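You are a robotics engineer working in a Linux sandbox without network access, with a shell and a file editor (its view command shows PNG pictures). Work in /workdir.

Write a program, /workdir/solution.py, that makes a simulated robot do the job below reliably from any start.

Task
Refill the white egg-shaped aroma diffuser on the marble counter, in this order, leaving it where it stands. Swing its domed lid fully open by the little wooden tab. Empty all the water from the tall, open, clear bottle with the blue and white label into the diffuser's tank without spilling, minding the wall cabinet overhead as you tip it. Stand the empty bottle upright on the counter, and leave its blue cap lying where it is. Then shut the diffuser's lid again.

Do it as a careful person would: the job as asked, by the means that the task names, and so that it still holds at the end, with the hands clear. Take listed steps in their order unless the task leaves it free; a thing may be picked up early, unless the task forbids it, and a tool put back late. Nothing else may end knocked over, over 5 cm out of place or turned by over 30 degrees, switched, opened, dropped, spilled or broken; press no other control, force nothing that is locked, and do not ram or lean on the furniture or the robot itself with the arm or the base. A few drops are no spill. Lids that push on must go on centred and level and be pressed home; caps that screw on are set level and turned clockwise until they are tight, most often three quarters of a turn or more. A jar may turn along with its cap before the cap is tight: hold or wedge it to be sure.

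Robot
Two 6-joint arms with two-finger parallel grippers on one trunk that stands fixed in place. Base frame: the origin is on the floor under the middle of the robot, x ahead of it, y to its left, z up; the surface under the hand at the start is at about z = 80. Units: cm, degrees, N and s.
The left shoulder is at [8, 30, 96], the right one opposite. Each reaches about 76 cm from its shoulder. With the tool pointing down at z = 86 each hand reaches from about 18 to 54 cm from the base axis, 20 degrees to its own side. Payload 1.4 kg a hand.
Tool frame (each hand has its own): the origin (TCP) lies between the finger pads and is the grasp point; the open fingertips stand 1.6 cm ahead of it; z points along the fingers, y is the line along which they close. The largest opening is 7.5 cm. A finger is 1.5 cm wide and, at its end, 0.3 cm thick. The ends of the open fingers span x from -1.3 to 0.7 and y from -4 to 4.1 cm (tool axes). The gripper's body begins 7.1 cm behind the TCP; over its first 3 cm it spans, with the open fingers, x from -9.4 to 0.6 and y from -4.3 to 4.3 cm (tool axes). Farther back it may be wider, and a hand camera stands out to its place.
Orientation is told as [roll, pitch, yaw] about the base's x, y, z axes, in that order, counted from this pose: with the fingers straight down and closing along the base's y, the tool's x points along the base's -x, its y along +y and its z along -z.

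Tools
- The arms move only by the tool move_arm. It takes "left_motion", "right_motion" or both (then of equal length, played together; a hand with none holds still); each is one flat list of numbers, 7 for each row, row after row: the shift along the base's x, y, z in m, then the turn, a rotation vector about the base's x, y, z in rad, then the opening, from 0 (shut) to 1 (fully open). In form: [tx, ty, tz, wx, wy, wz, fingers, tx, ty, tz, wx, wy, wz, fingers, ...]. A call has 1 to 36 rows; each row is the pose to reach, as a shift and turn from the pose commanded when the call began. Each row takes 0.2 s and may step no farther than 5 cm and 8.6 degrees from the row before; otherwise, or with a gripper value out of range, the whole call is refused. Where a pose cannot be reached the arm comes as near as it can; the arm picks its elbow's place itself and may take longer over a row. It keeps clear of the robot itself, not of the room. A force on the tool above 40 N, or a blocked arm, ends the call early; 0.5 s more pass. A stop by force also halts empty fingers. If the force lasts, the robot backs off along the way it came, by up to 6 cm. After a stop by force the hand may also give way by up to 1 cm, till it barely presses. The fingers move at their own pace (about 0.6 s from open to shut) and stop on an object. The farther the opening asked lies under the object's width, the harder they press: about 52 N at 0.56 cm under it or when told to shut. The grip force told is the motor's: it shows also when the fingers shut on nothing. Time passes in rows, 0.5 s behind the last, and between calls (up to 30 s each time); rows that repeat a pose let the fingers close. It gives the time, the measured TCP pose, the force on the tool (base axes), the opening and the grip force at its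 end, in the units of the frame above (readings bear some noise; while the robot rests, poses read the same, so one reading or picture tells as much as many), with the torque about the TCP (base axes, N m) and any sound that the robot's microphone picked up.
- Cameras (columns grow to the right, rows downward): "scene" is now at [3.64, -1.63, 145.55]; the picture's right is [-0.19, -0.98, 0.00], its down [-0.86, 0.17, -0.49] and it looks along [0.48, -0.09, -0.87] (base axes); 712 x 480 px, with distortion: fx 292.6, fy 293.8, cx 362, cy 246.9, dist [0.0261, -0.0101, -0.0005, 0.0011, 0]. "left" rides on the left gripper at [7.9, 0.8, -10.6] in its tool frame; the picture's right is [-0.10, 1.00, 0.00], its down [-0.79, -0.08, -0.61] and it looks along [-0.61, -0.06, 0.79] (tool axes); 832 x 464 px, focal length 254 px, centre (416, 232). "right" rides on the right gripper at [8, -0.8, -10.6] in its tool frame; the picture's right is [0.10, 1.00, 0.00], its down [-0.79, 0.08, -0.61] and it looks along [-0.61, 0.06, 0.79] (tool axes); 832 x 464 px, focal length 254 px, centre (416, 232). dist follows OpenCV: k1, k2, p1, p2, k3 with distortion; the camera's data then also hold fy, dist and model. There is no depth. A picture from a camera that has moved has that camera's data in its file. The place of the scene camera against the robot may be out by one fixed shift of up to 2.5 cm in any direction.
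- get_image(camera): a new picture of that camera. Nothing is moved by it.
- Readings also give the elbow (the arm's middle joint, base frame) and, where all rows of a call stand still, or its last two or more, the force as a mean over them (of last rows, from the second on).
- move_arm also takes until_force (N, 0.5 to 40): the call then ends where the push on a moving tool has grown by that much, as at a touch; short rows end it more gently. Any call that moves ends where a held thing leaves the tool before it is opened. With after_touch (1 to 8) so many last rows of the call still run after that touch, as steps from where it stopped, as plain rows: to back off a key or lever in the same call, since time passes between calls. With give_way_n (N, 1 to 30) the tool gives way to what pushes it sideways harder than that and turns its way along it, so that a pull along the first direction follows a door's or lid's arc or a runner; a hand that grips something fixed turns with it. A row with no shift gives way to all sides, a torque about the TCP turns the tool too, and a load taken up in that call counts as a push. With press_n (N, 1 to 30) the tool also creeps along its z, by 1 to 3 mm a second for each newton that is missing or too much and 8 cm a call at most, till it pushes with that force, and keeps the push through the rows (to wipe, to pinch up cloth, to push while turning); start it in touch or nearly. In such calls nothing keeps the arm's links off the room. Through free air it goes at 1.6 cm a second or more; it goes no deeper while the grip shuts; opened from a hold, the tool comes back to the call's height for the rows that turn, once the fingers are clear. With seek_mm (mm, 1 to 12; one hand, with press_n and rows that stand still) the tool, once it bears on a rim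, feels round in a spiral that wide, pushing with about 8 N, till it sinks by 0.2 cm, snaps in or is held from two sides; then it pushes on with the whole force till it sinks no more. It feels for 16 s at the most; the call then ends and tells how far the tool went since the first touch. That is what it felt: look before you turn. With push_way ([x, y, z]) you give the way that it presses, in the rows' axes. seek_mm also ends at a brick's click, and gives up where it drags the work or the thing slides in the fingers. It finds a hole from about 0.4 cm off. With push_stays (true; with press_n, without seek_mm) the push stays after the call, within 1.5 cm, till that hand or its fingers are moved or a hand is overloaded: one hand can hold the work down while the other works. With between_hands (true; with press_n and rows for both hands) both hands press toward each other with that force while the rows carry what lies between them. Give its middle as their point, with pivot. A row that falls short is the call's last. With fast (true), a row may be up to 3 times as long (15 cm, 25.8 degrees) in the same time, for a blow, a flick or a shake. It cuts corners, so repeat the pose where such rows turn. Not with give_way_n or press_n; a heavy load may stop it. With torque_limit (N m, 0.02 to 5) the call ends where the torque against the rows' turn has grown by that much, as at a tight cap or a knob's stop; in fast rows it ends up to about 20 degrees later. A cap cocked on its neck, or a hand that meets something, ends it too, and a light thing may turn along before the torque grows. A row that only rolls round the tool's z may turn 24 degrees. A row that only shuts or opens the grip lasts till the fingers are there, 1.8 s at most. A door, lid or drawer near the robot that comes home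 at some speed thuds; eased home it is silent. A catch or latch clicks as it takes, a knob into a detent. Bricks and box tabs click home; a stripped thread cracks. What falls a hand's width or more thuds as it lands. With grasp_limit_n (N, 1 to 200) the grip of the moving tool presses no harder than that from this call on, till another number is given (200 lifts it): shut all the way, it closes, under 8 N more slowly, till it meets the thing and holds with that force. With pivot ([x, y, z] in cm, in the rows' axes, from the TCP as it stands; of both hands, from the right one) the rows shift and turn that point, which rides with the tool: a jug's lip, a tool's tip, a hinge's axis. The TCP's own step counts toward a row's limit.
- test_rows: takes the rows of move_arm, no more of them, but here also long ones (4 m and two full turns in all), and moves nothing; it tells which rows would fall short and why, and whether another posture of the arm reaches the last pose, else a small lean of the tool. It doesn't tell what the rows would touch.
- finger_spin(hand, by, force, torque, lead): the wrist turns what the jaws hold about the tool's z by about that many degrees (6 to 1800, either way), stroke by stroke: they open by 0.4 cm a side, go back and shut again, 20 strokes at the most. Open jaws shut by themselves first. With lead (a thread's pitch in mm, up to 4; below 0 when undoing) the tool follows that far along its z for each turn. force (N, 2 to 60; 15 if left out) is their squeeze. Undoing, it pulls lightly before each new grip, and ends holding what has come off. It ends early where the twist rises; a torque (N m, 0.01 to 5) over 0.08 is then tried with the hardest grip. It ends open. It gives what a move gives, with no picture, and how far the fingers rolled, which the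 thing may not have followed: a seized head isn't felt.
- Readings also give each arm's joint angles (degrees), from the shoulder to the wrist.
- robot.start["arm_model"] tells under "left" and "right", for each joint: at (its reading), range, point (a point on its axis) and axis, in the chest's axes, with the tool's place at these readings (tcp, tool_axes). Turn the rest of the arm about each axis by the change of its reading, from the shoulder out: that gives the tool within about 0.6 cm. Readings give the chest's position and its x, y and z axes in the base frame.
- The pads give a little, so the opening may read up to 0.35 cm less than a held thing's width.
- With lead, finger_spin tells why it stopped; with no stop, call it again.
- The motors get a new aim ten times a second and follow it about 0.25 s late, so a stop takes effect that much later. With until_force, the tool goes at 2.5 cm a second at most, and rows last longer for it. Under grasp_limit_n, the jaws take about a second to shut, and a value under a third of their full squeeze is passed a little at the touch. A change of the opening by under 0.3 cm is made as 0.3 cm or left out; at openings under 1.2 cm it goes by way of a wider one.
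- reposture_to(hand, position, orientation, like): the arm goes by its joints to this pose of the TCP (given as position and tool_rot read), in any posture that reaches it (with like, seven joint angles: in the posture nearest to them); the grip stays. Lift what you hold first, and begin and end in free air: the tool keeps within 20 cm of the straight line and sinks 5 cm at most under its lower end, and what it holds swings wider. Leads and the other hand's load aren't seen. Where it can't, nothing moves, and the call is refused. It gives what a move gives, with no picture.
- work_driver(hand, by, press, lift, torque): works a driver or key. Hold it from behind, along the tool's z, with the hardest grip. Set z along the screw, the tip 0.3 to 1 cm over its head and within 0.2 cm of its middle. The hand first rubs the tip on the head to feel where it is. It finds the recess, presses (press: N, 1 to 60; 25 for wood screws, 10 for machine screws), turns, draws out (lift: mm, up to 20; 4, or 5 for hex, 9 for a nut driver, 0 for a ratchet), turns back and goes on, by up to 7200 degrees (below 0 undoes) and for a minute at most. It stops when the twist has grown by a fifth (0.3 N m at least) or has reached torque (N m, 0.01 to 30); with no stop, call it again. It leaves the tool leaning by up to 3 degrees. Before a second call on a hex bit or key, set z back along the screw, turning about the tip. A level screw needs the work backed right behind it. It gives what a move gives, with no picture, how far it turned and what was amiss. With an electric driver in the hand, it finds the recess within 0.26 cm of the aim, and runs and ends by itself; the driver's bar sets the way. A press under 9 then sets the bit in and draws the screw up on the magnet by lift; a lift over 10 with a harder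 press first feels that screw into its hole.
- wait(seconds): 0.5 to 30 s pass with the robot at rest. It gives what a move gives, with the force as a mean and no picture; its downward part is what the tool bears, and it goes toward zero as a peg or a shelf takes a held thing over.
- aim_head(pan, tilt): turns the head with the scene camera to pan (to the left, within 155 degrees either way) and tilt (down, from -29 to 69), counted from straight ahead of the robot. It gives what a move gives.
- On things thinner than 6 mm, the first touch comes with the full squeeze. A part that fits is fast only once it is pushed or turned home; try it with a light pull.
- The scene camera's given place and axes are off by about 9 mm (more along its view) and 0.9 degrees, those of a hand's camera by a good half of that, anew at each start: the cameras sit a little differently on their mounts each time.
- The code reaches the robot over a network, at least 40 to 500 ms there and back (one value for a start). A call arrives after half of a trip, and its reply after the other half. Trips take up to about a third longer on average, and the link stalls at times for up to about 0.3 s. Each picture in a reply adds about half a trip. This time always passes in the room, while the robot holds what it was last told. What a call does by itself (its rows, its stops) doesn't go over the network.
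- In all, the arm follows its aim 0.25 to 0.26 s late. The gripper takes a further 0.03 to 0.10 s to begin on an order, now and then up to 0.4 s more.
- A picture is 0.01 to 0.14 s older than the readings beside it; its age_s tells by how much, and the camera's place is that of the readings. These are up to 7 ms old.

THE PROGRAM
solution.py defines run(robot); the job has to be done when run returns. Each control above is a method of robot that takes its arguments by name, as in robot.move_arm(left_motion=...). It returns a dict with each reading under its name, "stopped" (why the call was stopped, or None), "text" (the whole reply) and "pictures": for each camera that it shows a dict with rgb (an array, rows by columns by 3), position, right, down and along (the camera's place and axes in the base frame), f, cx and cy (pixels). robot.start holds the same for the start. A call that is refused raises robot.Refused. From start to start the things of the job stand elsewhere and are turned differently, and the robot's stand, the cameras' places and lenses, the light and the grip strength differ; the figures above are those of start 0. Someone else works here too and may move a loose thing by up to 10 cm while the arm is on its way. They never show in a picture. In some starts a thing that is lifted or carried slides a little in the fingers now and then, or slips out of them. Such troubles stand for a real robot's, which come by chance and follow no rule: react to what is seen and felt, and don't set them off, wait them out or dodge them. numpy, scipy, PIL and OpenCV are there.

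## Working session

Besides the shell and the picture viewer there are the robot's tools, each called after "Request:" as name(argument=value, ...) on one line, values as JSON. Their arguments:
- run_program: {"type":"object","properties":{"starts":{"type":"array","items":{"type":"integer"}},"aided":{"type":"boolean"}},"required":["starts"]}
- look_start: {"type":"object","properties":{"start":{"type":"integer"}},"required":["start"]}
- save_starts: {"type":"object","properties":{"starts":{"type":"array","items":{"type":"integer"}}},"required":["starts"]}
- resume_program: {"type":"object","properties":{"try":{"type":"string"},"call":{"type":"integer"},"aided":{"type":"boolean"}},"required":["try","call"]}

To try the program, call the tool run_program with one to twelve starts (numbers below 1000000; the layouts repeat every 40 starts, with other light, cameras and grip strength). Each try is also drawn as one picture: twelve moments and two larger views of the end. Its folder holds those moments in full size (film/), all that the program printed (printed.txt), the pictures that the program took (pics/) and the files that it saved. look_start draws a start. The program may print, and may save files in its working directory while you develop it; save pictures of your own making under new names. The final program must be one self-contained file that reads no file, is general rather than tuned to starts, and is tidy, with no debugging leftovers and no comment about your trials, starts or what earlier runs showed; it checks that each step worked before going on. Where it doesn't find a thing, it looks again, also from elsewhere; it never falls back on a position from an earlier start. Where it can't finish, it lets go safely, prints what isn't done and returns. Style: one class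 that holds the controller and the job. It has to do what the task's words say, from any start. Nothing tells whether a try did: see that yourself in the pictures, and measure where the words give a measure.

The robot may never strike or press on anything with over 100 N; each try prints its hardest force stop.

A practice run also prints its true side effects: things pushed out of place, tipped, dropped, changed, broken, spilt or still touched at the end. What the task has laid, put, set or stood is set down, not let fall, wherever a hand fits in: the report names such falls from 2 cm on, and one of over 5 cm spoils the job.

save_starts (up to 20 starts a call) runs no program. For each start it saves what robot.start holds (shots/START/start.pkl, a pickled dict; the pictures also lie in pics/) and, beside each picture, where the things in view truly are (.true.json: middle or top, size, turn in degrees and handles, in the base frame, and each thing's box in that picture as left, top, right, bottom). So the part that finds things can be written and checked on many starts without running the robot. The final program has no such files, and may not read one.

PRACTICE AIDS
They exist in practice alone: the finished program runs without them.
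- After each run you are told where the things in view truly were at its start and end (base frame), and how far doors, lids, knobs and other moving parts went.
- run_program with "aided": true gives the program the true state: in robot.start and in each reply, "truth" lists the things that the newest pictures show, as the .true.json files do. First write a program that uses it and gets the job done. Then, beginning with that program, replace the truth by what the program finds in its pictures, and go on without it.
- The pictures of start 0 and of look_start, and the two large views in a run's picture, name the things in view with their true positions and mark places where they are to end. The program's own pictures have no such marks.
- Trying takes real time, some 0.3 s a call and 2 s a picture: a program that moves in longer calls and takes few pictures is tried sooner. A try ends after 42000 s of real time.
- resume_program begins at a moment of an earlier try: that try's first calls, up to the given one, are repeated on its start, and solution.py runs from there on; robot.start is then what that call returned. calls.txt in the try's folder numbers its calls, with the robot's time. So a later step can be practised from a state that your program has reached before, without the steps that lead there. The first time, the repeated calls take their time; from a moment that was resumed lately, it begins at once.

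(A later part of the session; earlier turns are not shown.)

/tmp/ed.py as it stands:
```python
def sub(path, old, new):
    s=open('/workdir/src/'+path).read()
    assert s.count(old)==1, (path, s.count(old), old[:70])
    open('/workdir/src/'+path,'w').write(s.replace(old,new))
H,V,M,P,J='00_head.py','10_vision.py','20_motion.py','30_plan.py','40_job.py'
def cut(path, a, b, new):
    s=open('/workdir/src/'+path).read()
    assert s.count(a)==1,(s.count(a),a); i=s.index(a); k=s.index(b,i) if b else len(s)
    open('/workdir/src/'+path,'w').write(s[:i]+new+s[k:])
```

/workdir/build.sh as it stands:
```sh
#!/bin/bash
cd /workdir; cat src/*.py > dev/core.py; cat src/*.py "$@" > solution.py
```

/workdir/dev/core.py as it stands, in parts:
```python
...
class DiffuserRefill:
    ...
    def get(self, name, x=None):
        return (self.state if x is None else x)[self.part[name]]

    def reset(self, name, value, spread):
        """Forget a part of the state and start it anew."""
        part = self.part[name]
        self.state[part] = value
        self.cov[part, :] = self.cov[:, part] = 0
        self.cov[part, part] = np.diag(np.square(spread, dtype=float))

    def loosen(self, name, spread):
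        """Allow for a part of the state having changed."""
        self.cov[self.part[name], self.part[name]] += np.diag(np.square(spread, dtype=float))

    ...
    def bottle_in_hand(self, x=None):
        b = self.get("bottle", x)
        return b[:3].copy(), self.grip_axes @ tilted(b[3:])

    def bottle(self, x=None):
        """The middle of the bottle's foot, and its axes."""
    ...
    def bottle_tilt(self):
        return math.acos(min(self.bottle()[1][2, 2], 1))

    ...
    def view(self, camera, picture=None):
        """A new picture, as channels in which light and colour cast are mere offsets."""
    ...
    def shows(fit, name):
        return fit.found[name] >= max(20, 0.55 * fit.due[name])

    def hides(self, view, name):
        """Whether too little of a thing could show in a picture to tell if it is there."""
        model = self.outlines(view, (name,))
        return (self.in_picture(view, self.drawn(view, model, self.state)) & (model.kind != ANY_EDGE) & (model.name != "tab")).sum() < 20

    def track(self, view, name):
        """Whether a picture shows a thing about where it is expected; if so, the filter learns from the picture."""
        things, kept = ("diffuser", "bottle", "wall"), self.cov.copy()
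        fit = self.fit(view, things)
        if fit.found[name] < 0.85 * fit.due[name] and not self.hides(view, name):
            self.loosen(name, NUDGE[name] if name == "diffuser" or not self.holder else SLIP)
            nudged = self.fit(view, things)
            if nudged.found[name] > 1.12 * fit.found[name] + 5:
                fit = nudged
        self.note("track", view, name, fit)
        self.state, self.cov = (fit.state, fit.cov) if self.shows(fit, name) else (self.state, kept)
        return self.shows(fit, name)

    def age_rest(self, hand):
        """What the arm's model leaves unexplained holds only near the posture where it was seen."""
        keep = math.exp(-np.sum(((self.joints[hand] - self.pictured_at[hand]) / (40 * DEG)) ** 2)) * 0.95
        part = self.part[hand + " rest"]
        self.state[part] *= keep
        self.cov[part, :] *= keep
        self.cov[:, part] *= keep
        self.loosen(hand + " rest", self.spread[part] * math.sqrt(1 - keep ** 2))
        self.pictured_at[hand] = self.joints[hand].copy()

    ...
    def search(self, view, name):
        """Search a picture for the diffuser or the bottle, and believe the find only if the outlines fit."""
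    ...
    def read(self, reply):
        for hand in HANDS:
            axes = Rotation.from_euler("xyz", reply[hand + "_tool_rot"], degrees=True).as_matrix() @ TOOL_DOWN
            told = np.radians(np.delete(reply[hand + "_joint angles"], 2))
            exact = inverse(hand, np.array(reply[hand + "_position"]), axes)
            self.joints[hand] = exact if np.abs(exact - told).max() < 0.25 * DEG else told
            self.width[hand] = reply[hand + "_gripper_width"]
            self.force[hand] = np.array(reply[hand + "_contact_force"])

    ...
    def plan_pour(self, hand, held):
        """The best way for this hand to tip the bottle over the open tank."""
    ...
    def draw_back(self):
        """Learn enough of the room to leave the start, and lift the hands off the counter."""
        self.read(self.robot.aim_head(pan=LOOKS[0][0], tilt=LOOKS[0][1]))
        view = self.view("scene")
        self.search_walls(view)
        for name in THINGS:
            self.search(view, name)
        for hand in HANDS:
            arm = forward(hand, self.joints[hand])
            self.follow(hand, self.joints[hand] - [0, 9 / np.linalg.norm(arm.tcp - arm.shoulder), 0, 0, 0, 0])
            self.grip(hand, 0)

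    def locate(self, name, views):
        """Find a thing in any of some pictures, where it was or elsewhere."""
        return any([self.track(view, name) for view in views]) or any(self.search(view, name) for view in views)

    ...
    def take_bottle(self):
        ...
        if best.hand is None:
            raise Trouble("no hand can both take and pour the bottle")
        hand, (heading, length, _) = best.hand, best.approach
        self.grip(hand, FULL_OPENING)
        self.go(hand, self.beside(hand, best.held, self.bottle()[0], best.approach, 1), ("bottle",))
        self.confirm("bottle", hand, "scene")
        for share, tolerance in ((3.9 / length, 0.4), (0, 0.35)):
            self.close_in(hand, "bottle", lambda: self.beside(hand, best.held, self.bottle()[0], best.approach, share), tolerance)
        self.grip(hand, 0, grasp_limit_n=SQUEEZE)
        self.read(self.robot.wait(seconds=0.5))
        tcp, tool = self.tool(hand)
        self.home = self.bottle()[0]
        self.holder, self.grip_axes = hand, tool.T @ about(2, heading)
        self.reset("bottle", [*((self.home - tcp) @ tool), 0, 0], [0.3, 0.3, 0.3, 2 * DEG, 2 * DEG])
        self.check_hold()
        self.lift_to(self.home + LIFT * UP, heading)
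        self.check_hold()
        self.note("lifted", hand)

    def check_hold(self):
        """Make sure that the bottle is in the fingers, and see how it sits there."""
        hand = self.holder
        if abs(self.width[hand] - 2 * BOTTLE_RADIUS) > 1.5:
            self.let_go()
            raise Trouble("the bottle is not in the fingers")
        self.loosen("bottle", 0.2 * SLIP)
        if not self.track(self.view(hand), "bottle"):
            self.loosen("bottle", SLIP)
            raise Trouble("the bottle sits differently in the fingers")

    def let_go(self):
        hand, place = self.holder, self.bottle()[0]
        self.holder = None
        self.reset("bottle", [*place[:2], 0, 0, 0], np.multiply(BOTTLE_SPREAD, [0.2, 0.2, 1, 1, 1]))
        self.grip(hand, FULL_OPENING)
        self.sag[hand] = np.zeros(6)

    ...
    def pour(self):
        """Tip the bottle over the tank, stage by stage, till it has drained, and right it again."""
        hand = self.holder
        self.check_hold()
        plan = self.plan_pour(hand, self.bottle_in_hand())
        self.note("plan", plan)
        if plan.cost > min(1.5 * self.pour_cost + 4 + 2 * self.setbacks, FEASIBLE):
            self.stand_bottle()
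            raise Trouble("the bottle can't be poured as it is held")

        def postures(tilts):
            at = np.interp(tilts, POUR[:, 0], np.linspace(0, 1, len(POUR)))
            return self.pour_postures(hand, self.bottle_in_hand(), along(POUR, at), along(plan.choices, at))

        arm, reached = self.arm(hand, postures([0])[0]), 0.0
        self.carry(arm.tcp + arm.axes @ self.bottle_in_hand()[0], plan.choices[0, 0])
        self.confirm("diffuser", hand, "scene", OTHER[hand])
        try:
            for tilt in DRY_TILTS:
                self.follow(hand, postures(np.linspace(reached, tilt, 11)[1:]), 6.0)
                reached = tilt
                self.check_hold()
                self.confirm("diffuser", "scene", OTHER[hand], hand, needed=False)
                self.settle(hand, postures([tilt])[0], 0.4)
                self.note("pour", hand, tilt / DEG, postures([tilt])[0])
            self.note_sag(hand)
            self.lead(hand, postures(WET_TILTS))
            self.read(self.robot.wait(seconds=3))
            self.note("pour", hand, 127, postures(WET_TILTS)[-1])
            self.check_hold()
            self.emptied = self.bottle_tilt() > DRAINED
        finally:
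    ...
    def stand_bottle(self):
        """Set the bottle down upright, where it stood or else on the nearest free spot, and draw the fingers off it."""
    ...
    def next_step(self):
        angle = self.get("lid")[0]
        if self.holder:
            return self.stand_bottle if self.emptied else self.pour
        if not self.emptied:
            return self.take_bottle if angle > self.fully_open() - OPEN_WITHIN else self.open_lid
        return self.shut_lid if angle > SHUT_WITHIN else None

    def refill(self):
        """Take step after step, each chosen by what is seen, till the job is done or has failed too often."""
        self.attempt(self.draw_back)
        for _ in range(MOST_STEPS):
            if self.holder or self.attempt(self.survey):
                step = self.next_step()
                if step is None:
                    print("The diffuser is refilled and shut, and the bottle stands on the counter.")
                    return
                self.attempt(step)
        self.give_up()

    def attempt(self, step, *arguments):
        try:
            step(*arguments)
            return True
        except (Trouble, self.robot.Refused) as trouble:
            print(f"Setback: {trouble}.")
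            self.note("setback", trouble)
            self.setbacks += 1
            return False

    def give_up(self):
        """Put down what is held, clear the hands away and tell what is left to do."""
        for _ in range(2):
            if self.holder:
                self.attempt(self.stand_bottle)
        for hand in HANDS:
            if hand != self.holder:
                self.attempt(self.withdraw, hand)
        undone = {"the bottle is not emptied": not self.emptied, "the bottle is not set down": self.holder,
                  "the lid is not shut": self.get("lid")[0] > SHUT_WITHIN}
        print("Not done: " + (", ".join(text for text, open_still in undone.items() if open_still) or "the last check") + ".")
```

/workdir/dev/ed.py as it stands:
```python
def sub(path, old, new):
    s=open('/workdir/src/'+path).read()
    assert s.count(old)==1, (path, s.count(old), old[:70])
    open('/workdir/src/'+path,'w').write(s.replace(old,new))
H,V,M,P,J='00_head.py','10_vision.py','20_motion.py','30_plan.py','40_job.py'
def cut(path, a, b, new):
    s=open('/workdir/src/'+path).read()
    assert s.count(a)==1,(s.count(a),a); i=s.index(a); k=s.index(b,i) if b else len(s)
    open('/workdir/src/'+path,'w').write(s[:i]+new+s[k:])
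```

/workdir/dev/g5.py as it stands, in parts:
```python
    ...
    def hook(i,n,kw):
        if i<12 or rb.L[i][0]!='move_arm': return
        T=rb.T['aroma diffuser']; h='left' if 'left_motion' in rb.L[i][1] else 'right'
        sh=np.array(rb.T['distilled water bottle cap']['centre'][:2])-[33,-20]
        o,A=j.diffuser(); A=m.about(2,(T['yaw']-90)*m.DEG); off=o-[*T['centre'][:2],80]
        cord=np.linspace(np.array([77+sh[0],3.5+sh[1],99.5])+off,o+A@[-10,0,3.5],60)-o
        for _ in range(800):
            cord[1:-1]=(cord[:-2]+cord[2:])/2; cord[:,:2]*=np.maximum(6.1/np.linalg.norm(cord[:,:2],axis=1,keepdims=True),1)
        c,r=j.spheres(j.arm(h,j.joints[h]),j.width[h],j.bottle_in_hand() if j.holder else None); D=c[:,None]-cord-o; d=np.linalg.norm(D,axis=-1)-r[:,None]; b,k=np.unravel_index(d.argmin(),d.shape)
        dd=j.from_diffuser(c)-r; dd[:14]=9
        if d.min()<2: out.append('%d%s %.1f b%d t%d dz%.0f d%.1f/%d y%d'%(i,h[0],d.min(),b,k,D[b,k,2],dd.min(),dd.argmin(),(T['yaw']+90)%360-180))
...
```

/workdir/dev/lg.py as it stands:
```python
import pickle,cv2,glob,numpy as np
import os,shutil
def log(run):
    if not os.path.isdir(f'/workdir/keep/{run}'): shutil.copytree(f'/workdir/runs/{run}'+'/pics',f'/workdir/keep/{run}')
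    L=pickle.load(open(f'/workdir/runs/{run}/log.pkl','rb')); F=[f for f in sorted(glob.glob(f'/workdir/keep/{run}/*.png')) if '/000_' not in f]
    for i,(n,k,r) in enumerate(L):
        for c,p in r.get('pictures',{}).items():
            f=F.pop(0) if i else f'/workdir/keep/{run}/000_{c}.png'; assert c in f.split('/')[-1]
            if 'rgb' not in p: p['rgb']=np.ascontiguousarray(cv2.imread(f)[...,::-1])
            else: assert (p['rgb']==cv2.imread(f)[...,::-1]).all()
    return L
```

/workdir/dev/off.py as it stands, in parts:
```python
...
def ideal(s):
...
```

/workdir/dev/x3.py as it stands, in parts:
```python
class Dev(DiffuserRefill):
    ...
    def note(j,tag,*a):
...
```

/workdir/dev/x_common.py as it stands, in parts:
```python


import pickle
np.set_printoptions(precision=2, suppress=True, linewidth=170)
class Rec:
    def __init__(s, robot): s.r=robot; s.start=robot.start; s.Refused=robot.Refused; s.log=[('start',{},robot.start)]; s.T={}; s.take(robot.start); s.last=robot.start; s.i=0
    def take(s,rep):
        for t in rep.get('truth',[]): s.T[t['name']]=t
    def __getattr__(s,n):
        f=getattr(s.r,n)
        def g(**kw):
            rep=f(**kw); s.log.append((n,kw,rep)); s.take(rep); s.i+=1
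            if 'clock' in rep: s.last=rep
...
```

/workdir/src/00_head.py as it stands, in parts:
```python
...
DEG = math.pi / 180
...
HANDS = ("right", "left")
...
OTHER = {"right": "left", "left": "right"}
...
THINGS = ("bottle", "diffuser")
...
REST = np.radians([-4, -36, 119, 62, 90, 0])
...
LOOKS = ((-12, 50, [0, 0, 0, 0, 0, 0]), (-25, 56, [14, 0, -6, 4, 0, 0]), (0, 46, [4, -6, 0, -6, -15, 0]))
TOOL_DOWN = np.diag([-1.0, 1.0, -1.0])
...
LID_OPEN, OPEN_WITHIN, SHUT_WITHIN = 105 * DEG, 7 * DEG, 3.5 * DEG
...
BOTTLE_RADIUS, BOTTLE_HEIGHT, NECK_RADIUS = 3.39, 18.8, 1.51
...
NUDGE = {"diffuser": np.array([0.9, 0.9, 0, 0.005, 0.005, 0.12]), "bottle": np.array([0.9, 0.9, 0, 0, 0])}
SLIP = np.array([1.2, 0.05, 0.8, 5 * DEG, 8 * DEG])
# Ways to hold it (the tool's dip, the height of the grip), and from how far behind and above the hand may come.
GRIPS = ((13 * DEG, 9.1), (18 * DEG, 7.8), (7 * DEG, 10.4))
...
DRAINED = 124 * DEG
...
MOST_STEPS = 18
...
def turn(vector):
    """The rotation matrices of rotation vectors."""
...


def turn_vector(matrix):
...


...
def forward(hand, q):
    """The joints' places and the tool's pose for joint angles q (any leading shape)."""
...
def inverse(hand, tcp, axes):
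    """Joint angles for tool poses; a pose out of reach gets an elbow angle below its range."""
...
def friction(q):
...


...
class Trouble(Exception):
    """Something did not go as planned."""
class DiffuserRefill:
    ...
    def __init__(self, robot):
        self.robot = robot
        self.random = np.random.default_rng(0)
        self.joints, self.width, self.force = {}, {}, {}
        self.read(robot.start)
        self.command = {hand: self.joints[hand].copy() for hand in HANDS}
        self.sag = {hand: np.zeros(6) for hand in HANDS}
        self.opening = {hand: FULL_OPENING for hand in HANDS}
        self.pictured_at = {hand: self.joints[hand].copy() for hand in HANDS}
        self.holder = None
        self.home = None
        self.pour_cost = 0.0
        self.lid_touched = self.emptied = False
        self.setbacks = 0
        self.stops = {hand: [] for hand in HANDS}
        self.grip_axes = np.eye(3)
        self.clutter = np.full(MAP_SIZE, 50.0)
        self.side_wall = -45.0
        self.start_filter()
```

View /workdir/v/a.png

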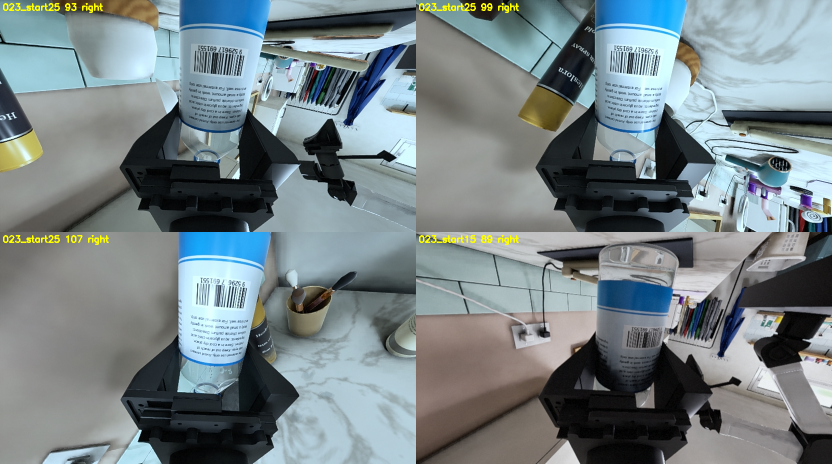

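```bash
cd /workdir && cat > dev/g11.py <<'E'
"label shift (px) between in-hand pictures; jumps of the standing bottle"
import sys,re,cv2,numpy as np
from lg import log
for run in sys.argv[1:]:
    L=log(run); h=None; prev=None; o=''
    for l in open(f'/workdir/runs/{run}/notes.txt'):
        m=re.match(r'\[(\d+)\] (\w+) (\w+) ?(\w*)',l)
        if not m: continue
        if m[2]=='lifted': h={'r':'right','l':'left'}[m[3]]; prev=None
        if m[2]=='down': h=None
        if h and m[2]=='track' and m[3]==h and m[4]=='bottle':
            g=cv2.cvtColor(L[int(m[1])][2]['pictures'][h]['rgb'],cv2.COLOR_RGB2GRAY).astype('f'); g=np.log(g+10); g-=cv2.GaussianBlur(g,(0,0),4)
            if prev is not None:
                r=cv2.matchTemplate(g[0:330,300:580],prev[100:200,390:490],cv2.TM_CCOEFF_NORMED); _,v,_,p=cv2.minMaxLoc(r); o+=' (%d,%d)'%(p[0]-90,p[1]-100)+('' if v>.5 else '?')
            prev=g
    print(run,o)
E
python3 dev/g11.py 021_start{22,26,33,9} 023_start{1,13,15,18,19,24,25,27,33,38}
```

```text
021_start22  (-5,-2) (0,0) (0,0) (0,0) (-8,8) (0,0) (0,0)
021_start26  (0,0) (0,0) (0,0) (0,0) (0,0) (0,0) (0,0)
021_start33  (0,0) (0,0) (0,0) (0,0) (0,0) (0,0) (0,0)
021_start9  (0,0) (0,0) (0,0) (0,0) (0,0) (0,0) (0,0)
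023_start1  (1,-11) (-1,0) (0,0) (-10,-1) (0,0) (-1,0) (0,0)
023_start13  (0,0) (0,0) (0,0) (0,0) (0,0) (0,0) (0,0)
023_start15  (0,0) (0,0) (0,0) (0,0) (0,0) (6,2) (0,0)
023_start18  (10,-4) (7,-2) (0,0) (0,0) (-7,22)? (0,0) (0,0)
023_start19  (0,0) (0,0) (0,0) (0,0) (0,0) (-2,-12) (0,0)
023_start24  (0,0) (0,0) (0,0) (0,0) (0,0) (0,0) (0,0)
023_start25  (0,0) (0,0) (0,0) (6,1) (5,-7) (0,0) (0,0)
023_start27  (0,0) (-1,0) (1,2) (0,0) (0,0) (0,0) (0,0) (0,0) (2,1) (1,-55) (0,0)
023_start33  (-2,0) (0,0) (0,0) (0,0) (0,0) (-1,0) (-8,-1)
023_start38  (0,0) (0,0) (0,-8) (0,0) (0,0) (0,-14) (0,0)
```

```bash
cd /workdir && cat > dev/e8.py <<'E'
from ed import *
cut(V,'''        things, kept = ("diffuser", "bottle", "wall"), self.cov.copy()''','    def age_rest','''        things, kept = THINGS + ("wall",), (self.state.copy(), self.cov.copy())
        fit, held = self.fit(view, things), name == "bottle" and self.holder
        if fit.found[name] < 0.85 * fit.due[name] and not self.hides(view, name):
            self.loosen(name, SLIP if held else NUDGE[name])
            for slide in SLIDES if held and not self.shows(fit, name) else (0,):
                self.get(name)[:3] = self.get(name, kept[0])[:3] - slide * self.grip_axes[:, 2]
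                nudged = self.fit(view, things)
                if nudged.found[name] > 1.12 * fit.found[name] + 5:
                    fit = nudged
        self.note("track", view, name, fit)
        self.state, self.cov = (fit.state, fit.cov) if self.shows(fit, name) else kept
        return self.shows(fit, name)

''')
sub(H,'SLIP = np.array([1.2, 0.05, 0.8, 5 * DEG, 8 * DEG])\n','SLIP, SLIDES = np.array([1.2, 0.05, 0.8, 5 * DEG, 8 * DEG]), (0, 2, 4, -2)\n')
cut(J,'    def check_hold(self):','    def let_go','''    def check_hold(self, needed=True):
        """Make sure that the bottle is in the fingers, and see how it sits there."""
        hand = self.holder
        if abs(self.width[hand] - 2 * BOTTLE_RADIUS) > 1.5:
            self.let_go()
            raise Trouble("the bottle is not in the fingers")
        self.loosen("bottle", 0.2 * SLIP)
        if not any(self.track(self.view(camera), "bottle") for camera in (hand, "scene", OTHER[hand])) and needed:
            self.loosen("bottle", SLIP)
            self.stand_bottle()
            raise Trouble("the bottle sat differently in the fingers")

''')
E
python3 dev/e8.py; head -c 1500 dev/c3.py; grep -l "class .*Sim\|class Kin\|move_arm(s" dev/*.py
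```

```text
from off import *
S=sorted(range(40),key=lambda s:wrap(truth(s)['aroma diffuser']['yaw']-90)); ims=[];lab=[]
for s in S:
    j,T=ideal(s); st=j.robot.start; v=SimpleNamespace(camera='scene',picture=st['pictures']['scene']); pose=j.camera_pose(v)
    m=np.array(T['distilled water bottle cap']['centre'][:2])-[33,-20]; plug=np.r_[m+[77.6,3.5],100]
    c=j.project(v,pose,(j.diffuser()[0]*1.2+plug*0.8)/2); sc=1.25
    ims.append(cv2.warpAffine(np.ascontiguousarray(v.picture['rgb'][...,::-1]),np.array([[sc,0,100-c[0]*sc],[0,sc,100-c[1]*sc]]),(200,200),flags=cv2.INTER_CUBIC)); lab.append('%d %d'%(s,wrap(T['aroma diffuser']['yaw']-90)))
    print('%d:%d(%d,%d|%d,%d)'%(s,wrap(T['aroma diffuser']['yaw']-90),*(j.diffuser()[0][:2]-m).round(),*m),end=' ')
mont(ims,8,'/workdir/v/a.png',1,lab)
```

```bash
cd /workdir && cat > dev/e8.py <<'E'
from ed import *
cut(J,'    def check_hold(self','    def let_go','''    def check_hold(self):
        """Make sure that the bottle is in the fingers, and tell whether a camera sees how it sits there."""
        hand = self.holder
        if abs(self.width[hand] - 2 * BOTTLE_RADIUS) > 1.5:
            self.let_go()
            raise Trouble("the bottle is not in the fingers")
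        self.loosen("bottle", 0.2 * SLIP)
        return any(self.track(self.view(camera), "bottle") for camera in (hand, "scene", OTHER[hand]))

''')
sub(J,'''        self.check_hold()
        plan = self.plan_pour(hand, self.bottle_in_hand())''','''        seen = self.check_hold()
        plan = self.plan_pour(hand, self.bottle_in_hand())''')
sub(J,'if plan.cost > min(1.5','if not seen or plan.cost > min(1.5')
sub(J,'''                reached = tilt
                self.check_hold()
''','''                reached = tilt
                if not self.check_hold():
                    raise Trouble("the bottle sits differently in the fingers")
''')
sub(J,'''            self.check_hold()
            self.emptied = self.bottle_tilt() > DRAINED''','''            self.emptied = self.check_hold() and self.bottle_tilt() > DRAINED''')
sub(J,'''        for name in THINGS:
            if not (self.track(views[0], name) or self.locate(name, views[1:]) or self.search(views[0], name)):
                raise Trouble(f"the {name} is not to be seen")
''','''        for name in THINGS:
            self.unseen[name] = 0 if self.locate(name, views) else self.unseen[name] + 1
            done_without = name == "bottle" and self.emptied and self.unseen[name] >= len(LOOKS)
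            if self.unseen[name] and not done_without:
                raise Trouble(f"the {name} is not to be seen")
''')
sub(J,'''        return any([self.track(view, name) for view in views]) or any(self.search(view, name) for view in views)''','''        return any(find(view, name) for view in views for find in (self.track, self.search))''')
sub(H,'''        self.setbacks = 0
''','''        self.setbacks = 0
        self.unseen = {name: 0 for name in THINGS}
''')
cut(J,'    def refill(self):',None,'''    def refill(self):
        """Take step after step, each chosen by what is seen, till the job is done or has failed too often."""
        self.attempt(self.draw_back)
        for _ in range(MOST_STEPS):
            if self.holder or self.attempt(self.survey):
                step = self.next_step()
                if step is None:
                    break
                self.attempt(step)
        else:
            self.give_up()
        self.report()

    def attempt(self, step, *arguments):
        try:
            step(*arguments)
            return True
        except (Trouble, self.robot.Refused) as trouble:
            print(f"Setback: {trouble}.")
            self.note("setback", trouble)
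            self.setbacks += 1
            return False

    def give_up(self):
        """Put down what is held, clear the hands away and see how things stand."""
        for _ in range(3):
            if self.holder:
                self.attempt(self.stand_bottle)
        if not self.holder:
            self.attempt(self.survey)

    def report(self):
        undone = [text for text, still in (("the bottle is not emptied", not self.emptied),
                                           ("the bottle is not seen standing", self.holder or self.unseen["bottle"]),
                                           ("the diffuser is not to be seen", self.unseen["diffuser"]),
                                           ("the lid is not shut", self.get("lid")[0] > SHUT_WITHIN)) if still]
        print(f"Not done: {', '.join(undone)}." if undone else "The diffuser is refilled and shut, and the bottle stands on the counter.")
''')
E
python3 dev/e8.py; ./build.sh dev/x_common.py dev/x3.py; cat > dev/k1.py <<'E'
"the job's flow on an ideal arm with ideal eyes"
from off import *
import io,contextlib
class Kin:
    Refused=type('Refused',(Exception,),{})
    def __init__(s,j): s.j=j; s.q={h:REST.copy() for h in HANDS}; s.w={h:0 for h in HANDS}; s.t=0; s.gap=9
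    def rep(s):
        r=dict(stopped=None,text='')
        for h in HANDS:
            a=forward(h,s.q[h]); r.update({h+'_position':a.tcp,h+'_tool_rot':Rotation.from_matrix(a.axes@TOOL_DOWN).as_euler('xyz',degrees=True),h+'_joint angles':np.insert(s.q[h]/DEG,2,0),h+'_gripper_width':s.w[h],h+'_contact_force':[0,0,0]})
        return r
    def wait(s,**k): return s.rep()
    aim_head=wait
    def move_arm(s,**k):
        h='left' if 'left_motion' in k else 'right'; R=np.reshape(k[h+'_motion'],(-1,7)); a=forward(h,s.j.command[h]); s.t+=.2*len(R)+.8
        Z=np.vstack([np.zeros(7),R]); M=turn(Z[:,3:6])
        if np.linalg.norm(np.diff(Z[:,:3],axis=0),axis=1).max()>.05 or np.linalg.norm(turn_vector(M[1:]@M[:-1].transpose(0,2,1)),axis=1).max()>8.6*DEG: raise s.Refused('step too long')
        for q in inverse(h,a.tcp+100*R[:,:3],turn(R[:,3:6])@a.axes): s.q[h]=np.clip(s.q[h],q-friction(q),q+friction(q))
        s.w[h]=6.5 if 'grasp_limit_n' in k or s.j.holder==h else 7.5*R[-1,6]
        return s.rep()
for s in map(int,sys.argv[1:]):
    j,T=ideal(s); j.robot=Kin(j); t=time.process_time(); o=[]
    for h in HANDS: j.command[h]=REST.copy(); j.opening[h]=0
    j.view=lambda *a:None; j.track=j.search=j.search_lid=j.search_walls=j.map_clutter=lambda *a:True
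    j.lid_follows=lambda v,a,w:(j.reset('lid',a,[1]),True)[1]
    j.note=lambda tag,*a:o.append('%s%s %.1f'%(getattr(a[0],'hand','p')[0],'%+d'%a[0].finger if getattr(a[0],'finger',0) else '',a[0].cost)) if tag=='plan' else o.append('moved %.0f'%np.linalg.norm(j.bottle()[0]-j.home)) if tag=='stood' else None
    f=io.StringIO()
    with contextlib.redirect_stdout(f): j.refill()
    print(s,', '.join(o),'| %ds+%ds'%(j.robot.t,time.process_time()-t),f.getvalue().replace('The diffuser is refilled and shut, and the bottle stands on the counter.','OK').replace('\n',' '),flush=True)
E
export OMP_NUM_THREADS=1 OPENBLAS_NUM_THREADS=1; (python3 dev/k1.py $(seq 0 19) > v/o1.txt &  python3 dev/k1.py $(seq 20 39) > v/o2.txt; wait); cat v/o1.txt v/o2.txt
```

```text
Still running in the background as job /tmp/bash_jobs.1000/c0b663274b39 (pid 5005).
```

```bash
cd /workdir; cat /tmp/bash_jobs.1000/c0b663274b39/std{out,err} | cut -c1-260
```

```text
0 r 0.5, r 2.7, p 0.6, moved 8, r 0.6 | 159s+33s OK 
1 r-1 7.3, r 7.9, p 5.4, moved 4, r 0.9 | 161s+42s OK 
2 r 0.7, r 3.3, p 0.8, moved 0, r 0.6 | 166s+41s OK 
3 r 0.5, r 2.9, p 0.3, moved 0, l 0.9 | 173s+44s OK 
4 r 1.4, r 4.2, p 1.5, moved 0, r 1.0 | 164s+41s OK 
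5 r 1.6, r 4.8, p 2.8, moved 9, r 1.0 | 159s+39s OK 
6 l 1.2, r 3.8, p 1.7, moved 4, r 0.7 | 156s+49s OK 
7 r 1.3, r 5.9, p 3.9, moved 9, r 1.2 | 162s+38s OK 
8 r 0.9, r 2.9, p 0.5, moved 8, r 2.5 | 171s+35s OK 
9 r 0.8, r 2.8, p 0.4, moved 0, l 2.1 | 168s+42s OK 
10 r 1.4, r 6.0, p 3.2, moved 0, r 1.2 | 166s+35s OK 
11 r+1 2.5, r 9.1, p 6.7, moved 0, r 0.8 | 169s+43s OK 
12 r 2.4, r 6.6, p 3.9, moved 3, r 0.5 | 154s+44s OK 
13 r 1.3, r 3.7, p 1.4, moved 3, r-1 2.2 | 169s+43s OK 
14 r 0.6, r 3.1, p 0.4, moved 0, r 2.2 | 173s+40s OK 
15 r 1.1, r 11.1, p 1.1, moved 4, r 1.2 | 170s+40s OK 
16 r 1.5, r 6.3, p 3.6, moved 0, r 1.0 | 160s+40s OK 
17 r 0.9, r 3.4, p 1.2, moved 9, r 0.7 | 164s+43s OK 
18 r 1.3, r 8.9, p 2.7, moved 7, l 1.4 | 164s+38s OK 
19 l+1 2.0, r 6.5, p 3.9, moved 0, r 0.5 | 166s+52s OK 
20 r 1.0, r 3.3, p 1.3, moved 7, l 1.3 | 161s+42s OK 
21 r 0.9, r 3.3, p 1.1, moved 9, l 1.3 | 158s+43s OK 
22 r 0.9, r 3.5, p 0.7, moved 0, r 2.0 | 166s+37s OK 
23 r 0.7, r 2.9, p 0.7, moved 9, r 0.7 | 159s+34s OK 
24 r 2.0, r 6.3, p 4.0, moved 6, r 0.8 | 158s+48s OK 
25 r+1 2.3, r 7.1, p 4.8, moved 9, r 0.7 | 166s+45s OK 
26 r 0.4, r 2.5, p 0.4, moved 0, l 1.6 | 167s+40s OK 
27 r+1 2.5, r 6.9, p 3.9, moved 0, r 0.5 | 175s+33s OK 
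28 l 1.6, r 7.3, p 4.7, moved 0, r 0.9 | 164s+33s OK 
29 r 1.6, r 5.9, p 3.6, moved 0, r 1.1 | 159s+41s OK 
30 r 0.5, r 3.5, p 0.6, moved 9, r 0.6 | 160s+39s OK 
31 r 0.8, r 2.9, p 0.4, moved 0, l 1.7 | 170s+42s OK 
32 r 0.7, l 4.9, p 2.7, moved 0, r 1.9 | 161s+47s OK 
33 l+1 3.0, r 12.6, p 9.8, moved 0, r 0.7 | 167s+49s OK 
34 r 1.3, r 2.8, p 0.7, moved 0, r 1.8 | 160s+38s OK 
35 r 1.0, r 3.5, p 1.0, moved 0, r 2.5 | 166s+40s OK 
36 r 1.0, r 4.1, p 1.2, moved 0, r 1.2 | 162s+36s OK 
37 r 0.8, r 2.9, p 0.5, moved 0, l 2.1 | 166s+44s OK 
38 r 2.1, r 4.8, p 2.3, moved 4, r 0.6 | 164s+43s OK 
39 r 0.8, r 3.3, p 1.1, moved 9, r 0.6 | 166s+46s OK 
```

Request:
run_program(starts=[51,52,53,58,67,73,41,59,68,45,54,72], aided=true)

```text
start 51: the program ran to its end; ended at 338 s after 240 calls; force stops 0; side effects: something was spilt; picture: runs/028_start51/film.png
truly, at the start (base frame, cm): aroma diffuser lid middle [65.9, -13.8, 92.0], turned to -0.0 degrees (shut 0.0, open 105.0); distilled water bottle middle [36.1, -1.0, 89.4], turned 8.0 degrees; aroma diffuser middle [65.8, -13.9, 85.5], turned 126.0 degrees; body lotion bottle middle [45.0, -41.5, 88.7], turned -100.0 degrees; body lotion bottle pump middle [44.2, -41.4, 99.7], slid to -0.0 (shut 0.0, open 1.4); straightener arm middle [40.2, 11.5, 85.1], turned to 9.0 degrees (shut 0.0, open 9.0); hair straightener middle [42.3, 11.5, 82.1], turned -90.0 degrees; heat mat middle [42.0, 11.5, 80.2], turned -90.0 degrees; distilled water bottle cap middle [28.0, -15.0, 80.8], turned 90.0 degrees; hair dryer middle [53.5, 46.5, 83.4], turned -99.0 degrees; make-up brush middle [59.8, -41.7, 87.4], turned -169.0 degrees; straightener key middle [53.0, 11.5, 84.1], slid to -0.0 (shut 0.0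, open 0.3); brush pot middle [61.0, -40.5, 84.8], turned 90.0 degrees; pegs drawer middle [42.0, -26.5, 63.9], slid to 0.0 (shut 0.0, open 39.0); hair spray can middle [65.0, -28.5, 89.8], turned -95.0 degrees; face cloths drawer middle [42.0, 23.5, 63.9], slid to 0.0 (shut 0.0, open 39.0)
truly, at the end (base frame, cm): aroma diffuser lid middle [66.4, -14.7, 92.0], turned to -0.0 degrees (shut 0.0, open 105.0); distilled water bottle middle [36.4, -0.2, 89.4], turned 8.0 degrees; aroma diffuser middle [66.3, -14.8, 85.5], turned 117.0 degrees; body lotion bottle pump middle [44.2, -41.4, 99.7], slid to -0.0 (shut 0.0, open 1.4); distilled water bottle cap middle [28.0, -15.0, 80.8], turned 90.0 degrees; straightener arm middle [40.2, 11.5, 85.1], turned to 9.0 degrees (shut 0.0, open 9.0); body lotion bottle middle [45.0, -41.5, 88.7], turned -100.0 degrees; hair straightener middle [42.3, 11.5, 82.1], turned -90.0 degrees; heat mat middle [42.0, 11.5, 80.2], turned -90.0 degrees; straightener key middle [53.0, 11.5, 84.1], slid to -0.0 (shut 0.0, open 0.3); hair spray can cap middle [65.0, -28.5, 100.0], turned -95.0 degrees; hair dryer middle [53.5, 46.5, 83.4], turned -99.0 degrees; make-up brush middle [61.0, -37.7, 88.4], turned 85.0 degrees; make-up brush middle [59.8, -41.7, 87.4], turned -169.0 degrees; hair spray can middle [65.0, -28.5, 89.8], turned -95.0 degrees; hair dryer switch middle [55.7, 50.6, 85.1], turned to -0.0 degrees (shut 0.0, open 50.0)
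truly, parts that move: aroma diffuser lid turns from 0 (shut) to 105 (open) degrees: -0 at the start, -0 to 105 on the way, -0 at the end; body lotion bottle pump slides from 0 (shut) to 14 (open) mm: -0 at the start, -0 to -0 on the way, -0 at the end; straightener arm turns from 0 (shut) to 9 (open) degrees: 9 at the start, 9 to 9 on the way, 9 at the end; straightener key slides from 0 (shut) to 3 (open) mm: -0 at the start, -0 to -0 on the way, -0 at the end; pegs drawer slides from 0 (shut) to 390 (open) mm: 0 at the start, 0 to 0 on the way, 0 at the end; face cloths drawer slides from 0 (shut) to 390 (open) mm: 0 at the start, 0 to 0 on the way, 0 at the end; hair dryer switch turns from 0 (shut) to 50 (open) degrees: -0 at the start, -0 to -0 on the way, -0 at the end
Setback: the fingertips came off the lid.
The diffuser is refilled and shut, and the bottle stands on the counter.

start 52: the program ran to its end; ended at 383 s after 214 calls; force stops 0; side effects: none; picture: runs/028_start52/film.png
truly, at the start (base frame, cm): aroma diffuser lid middle [58.0, -23.6, 92.0], turned to -0.0 degrees (shut 0.0, open 105.0); distilled water bottle middle [43.3, -18.8, 89.4], turned 66.0 degrees; aroma diffuser middle [57.9, -23.6, 85.5], turned 67.0 degrees; distilled water bottle cap middle [33.0, -20.0, 80.8], turned 90.0 degrees; body lotion bottle middle [50.0, -46.5, 88.7], turned -100.0 degrees; hair dryer middle [58.5, 41.5, 83.4], turned -99.0 degrees; straightener arm middle [45.2, 6.5, 85.1], turned to 9.0 degrees (shut 0.0, open 9.0); pegs drawer middle [47.0, -31.5, 63.9], slid to 0.0 (shut 0.0, open 39.0); heat mat middle [47.0, 6.5, 80.2], turned -90.0 degrees; hair straightener middle [47.3, 6.5, 82.1], turned -90.0 degrees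; face cloths drawer middle [47.0, 18.5, 63.9], slid to 0.0 (shut 0.0, open 39.0); make-up brush middle [66.0, -42.7, 88.4], turned 85.0 degrees; make-up brush middle [64.8, -46.7, 87.4], turned -169.0 degrees; hair dryer cord middle [68.2, 37.1, 82.2]; straightener key middle [58.0, 6.5, 84.1], slid to -0.0 (shut 0.0, open 0.3); hair spray can middle [70.0, -33.5, 89.8], turned -95.0 degrees
truly, at the end (base frame, cm): aroma diffuser lid middle [58.0, -23.8, 92.0], turned to -0.0 degrees (shut 0.0, open 105.0); distilled water bottle middle [44.0, -12.3, 89.4], turned 19.0 degrees; aroma diffuser middle [57.9, -23.7, 85.5], turned 64.0 degrees; distilled water bottle cap middle [33.0, -20.0, 80.8], turned 90.0 degrees; body lotion bottle pump middle [49.2, -46.4, 99.7], slid to -0.0 (shut 0.0, open 1.4); straightener arm middle [45.2, 6.5, 85.1], turned to 9.0 degrees (shut 0.0, open 9.0); body lotion bottle middle [50.0, -46.5, 88.7], turned -100.0 degrees; heat mat middle [47.0, 6.5, 80.2], turned -90.0 degrees; hair straightener middle [47.3, 6.5, 82.1], turned -90.0 degrees; hair dryer middle [58.5, 41.5, 83.4], turned -99.0 degrees; straightener key middle [58.0, 6.5, 84.1], slid to -0.0 (shut 0.0, open 0.3)
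truly, parts that move: aroma diffuser lid turns from 0 (shut) to 105 (open) degrees: -0 at the start, -0 to 105 on the way, -0 at the end; straightener arm turns from 0 (shut) to 9 (open) degrees: 9 at the start, 9 to 9 on the way, 9 at the end; pegs drawer slides from 0 (shut) to 390 (open) mm: 0 at the start, 0 to 0 on the way, 0 at the end; face cloths drawer slides from 0 (shut) to 390 (open) mm: 0 at the start, 0 to 0 on the way, 0 at the end; straightener key slides from 0 (shut) to 3 (open) mm: -0 at the start, -0 to -0 on the way, -0 at the end; body lotion bottle pump slides from 0 (shut) to 14 (open) mm: -0 at the start, -0 to -0 on the way, -0 at the end; hair dryer switch turns from 0 (shut) to 50 (open) degrees: -0 at the start, -0 to -0 on the way, -0 at the end; aroma diffuser key slides from 0 (shut) to 3 (open) mm: -0 at the start, -0 to -0 on the way, -0 at the end
Setback: the fingertips came off the lid.
The diffuser is refilled and shut, and the bottle stands on the counter.

start 53: the program ran to its end; ended at 289 s after 186 calls; force stops 0; side effects: none; picture: runs/028_start53/film.png
truly, at the start (base frame, cm): aroma diffuser lid middle [72.8, -20.4, 92.0], turned to -0.0 degrees (shut 0.0, open 105.0); distilled water bottle middle [44.2, -17.1, 89.4], turned -141.0 degrees; aroma diffuser middle [72.9, -20.5, 85.5], turned -124.0 degrees; distilled water bottle cap middle [33.0, -20.0, 80.8], turned 90.0 degrees; body lotion bottle middle [50.0, -46.5, 88.7], turned -100.0 degrees; hair dryer middle [58.5, 41.5, 83.4], turned -99.0 degrees; body lotion bottle pump middle [49.2, -46.4, 99.7], slid to -0.0 (shut 0.0, open 1.4); straightener arm middle [45.2, 6.5, 85.1], turned to 9.0 degrees (shut 0.0, open 9.0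); pegs drawer middle [47.0, -31.5, 63.9], slid to 0.0 (shut 0.0, open 39.0); heat mat middle [47.0, 6.5, 80.2], turned -90.0 degrees; hair straightener middle [47.3, 6.5, 82.1], turned -90.0 degrees; face cloths drawer middle [47.0, 18.5, 63.9], slid to 0.0 (shut 0.0, open 39.0); make-up brush middle [66.0, -42.7, 88.4], turned 85.0 degrees; make-up brush middle [64.8, -46.7, 87.4], turned -169.0 degrees; hair dryer cord middle [68.2, 37.1, 82.2]; straightener key middle [58.0, 6.5, 84.1], slid to -0.0 (shut 0.0, open 0.3)
truly, at the end (base frame, cm): aroma diffuser lid middle [71.5, -20.6, 92.0], turned to -0.0 degrees (shut 0.0, open 105.0); distilled water bottle middle [44.7, -16.9, 89.4], turned -142.0 degrees; aroma diffuser middle [71.6, -20.6, 85.5], turned -119.0 degrees; dressing counter top [34.0, 68.5, 80.0], turned -90.0 degrees; distilled water bottle cap middle [33.0, -20.0, 80.8], turned 90.0 degrees; body lotion bottle pump middle [49.2, -46.4, 99.7], slid to -0.0 (shut 0.0, open 1.4); body lotion bottle middle [50.0, -46.5, 88.7], turned -100.0 degrees; straightener arm middle [45.2, 6.5, 85.1], turned to 9.0 degrees (shut 0.0, open 9.0); hair dryer middle [58.5, 41.5, 83.4], turned -99.0 degrees; heat mat middle [47.0, 6.5, 80.2], turned -90.0 degrees; hair straightener middle [47.3, 6.5, 82.1], turned -90.0 degrees; hair towel middle [35.2, 63.3, 80.3], its own corners [[27.3, 73.6, 80.3], [26.7, 53.9, 80.3], [42.5, 53.2, 80.3], [43.2, 72.8, 80.3]], 100% lying open; hair dryer switch middle [60.7, 45.6, 85.1], turned to -0.0 degrees (shut 0.0, open 50.0); make-up brush middle [66.0, -42.7, 88.4], turned 85.0 degrees; make-up brush middle [64.8, -46.7, 87.4], turned -169.0 degrees; hair spray can cap middle [70.0, -33.5, 100.0], turned -95.0 degrees
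truly, parts that move: aroma diffuser lid turns from 0 (shut) to 105 (open) degrees: -0 at the start, -0 to 105 on the way, -0 at the end; body lotion bottle pump slides from 0 (shut) to 14 (open) mm: -0 at the start, -0 to -0 on the way, -0 at the end; straightener arm turns from 0 (shut) to 9 (open) degrees: 9 at the start, 9 to 9 on the way, 9 at the end; pegs drawer slides from 0 (shut) to 390 (open) mm: 0 at the start, 0 to 0 on the way, 0 at the end; face cloths drawer slides from 0 (shut) to 390 (open) mm: 0 at the start, 0 to 0 on the way, 0 at the end; straightener key slides from 0 (shut) to 3 (open) mm: -0 at the start, -0 to -0 on the way, -0 at the end; hair dryer switch turns from 0 (shut) to 50 (open) degrees: -0 at the start, -0 to -0 on the way, -0 at the end; aroma diffuser key slides from 0 (shut) to 3 (open) mm: -0 at the start, -0 to -0 on the way, -0 at the end
The diffuser is refilled and shut, and the bottle stands on the counter.

start 58: the program ran to its end; ended at 331 s after 182 calls; force stops 0; side effects: none; picture: runs/028_start58/film.png
truly, at the start (base frame, cm): aroma diffuser lid middle [71.8, -6.1, 92.0], turned to -0.0 degrees (shut 0.0, open 105.0); distilled water bottle middle [36.2, -10.8, 89.4], turned -12.0 degrees; aroma diffuser middle [71.8, -6.0, 85.5], turned 2.0 degrees; distilled water bottle cap middle [33.0, -20.0, 80.8], turned 90.0 degrees; body lotion bottle middle [50.0, -46.5, 88.7], turned -100.0 degrees; hair dryer middle [58.5, 41.5, 83.4], turned -99.0 degrees; straightener arm middle [45.2, 6.5, 85.1], turned to 9.0 degrees (shut 0.0, open 9.0); pegs drawer middle [47.0, -31.5, 63.9], slid to 0.0 (shut 0.0, open 39.0); heat mat middle [47.0, 6.5, 80.2], turned -90.0 degrees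; hair straightener middle [47.3, 6.5, 82.1], turned -90.0 degrees; face cloths drawer middle [47.0, 18.5, 63.9], slid to 0.0 (shut 0.0, open 39.0); make-up brush middle [66.0, -42.7, 88.4], turned 85.0 degrees; make-up brush middle [64.8, -46.7, 87.4], turned -169.0 degrees; hair dryer cord middle [68.2, 37.1, 82.2]; straightener key middle [58.0, 6.5, 84.1], slid to -0.0 (shut 0.0, open 0.3); hair spray can middle [70.0, -33.5, 89.8], turned -95.0 degrees
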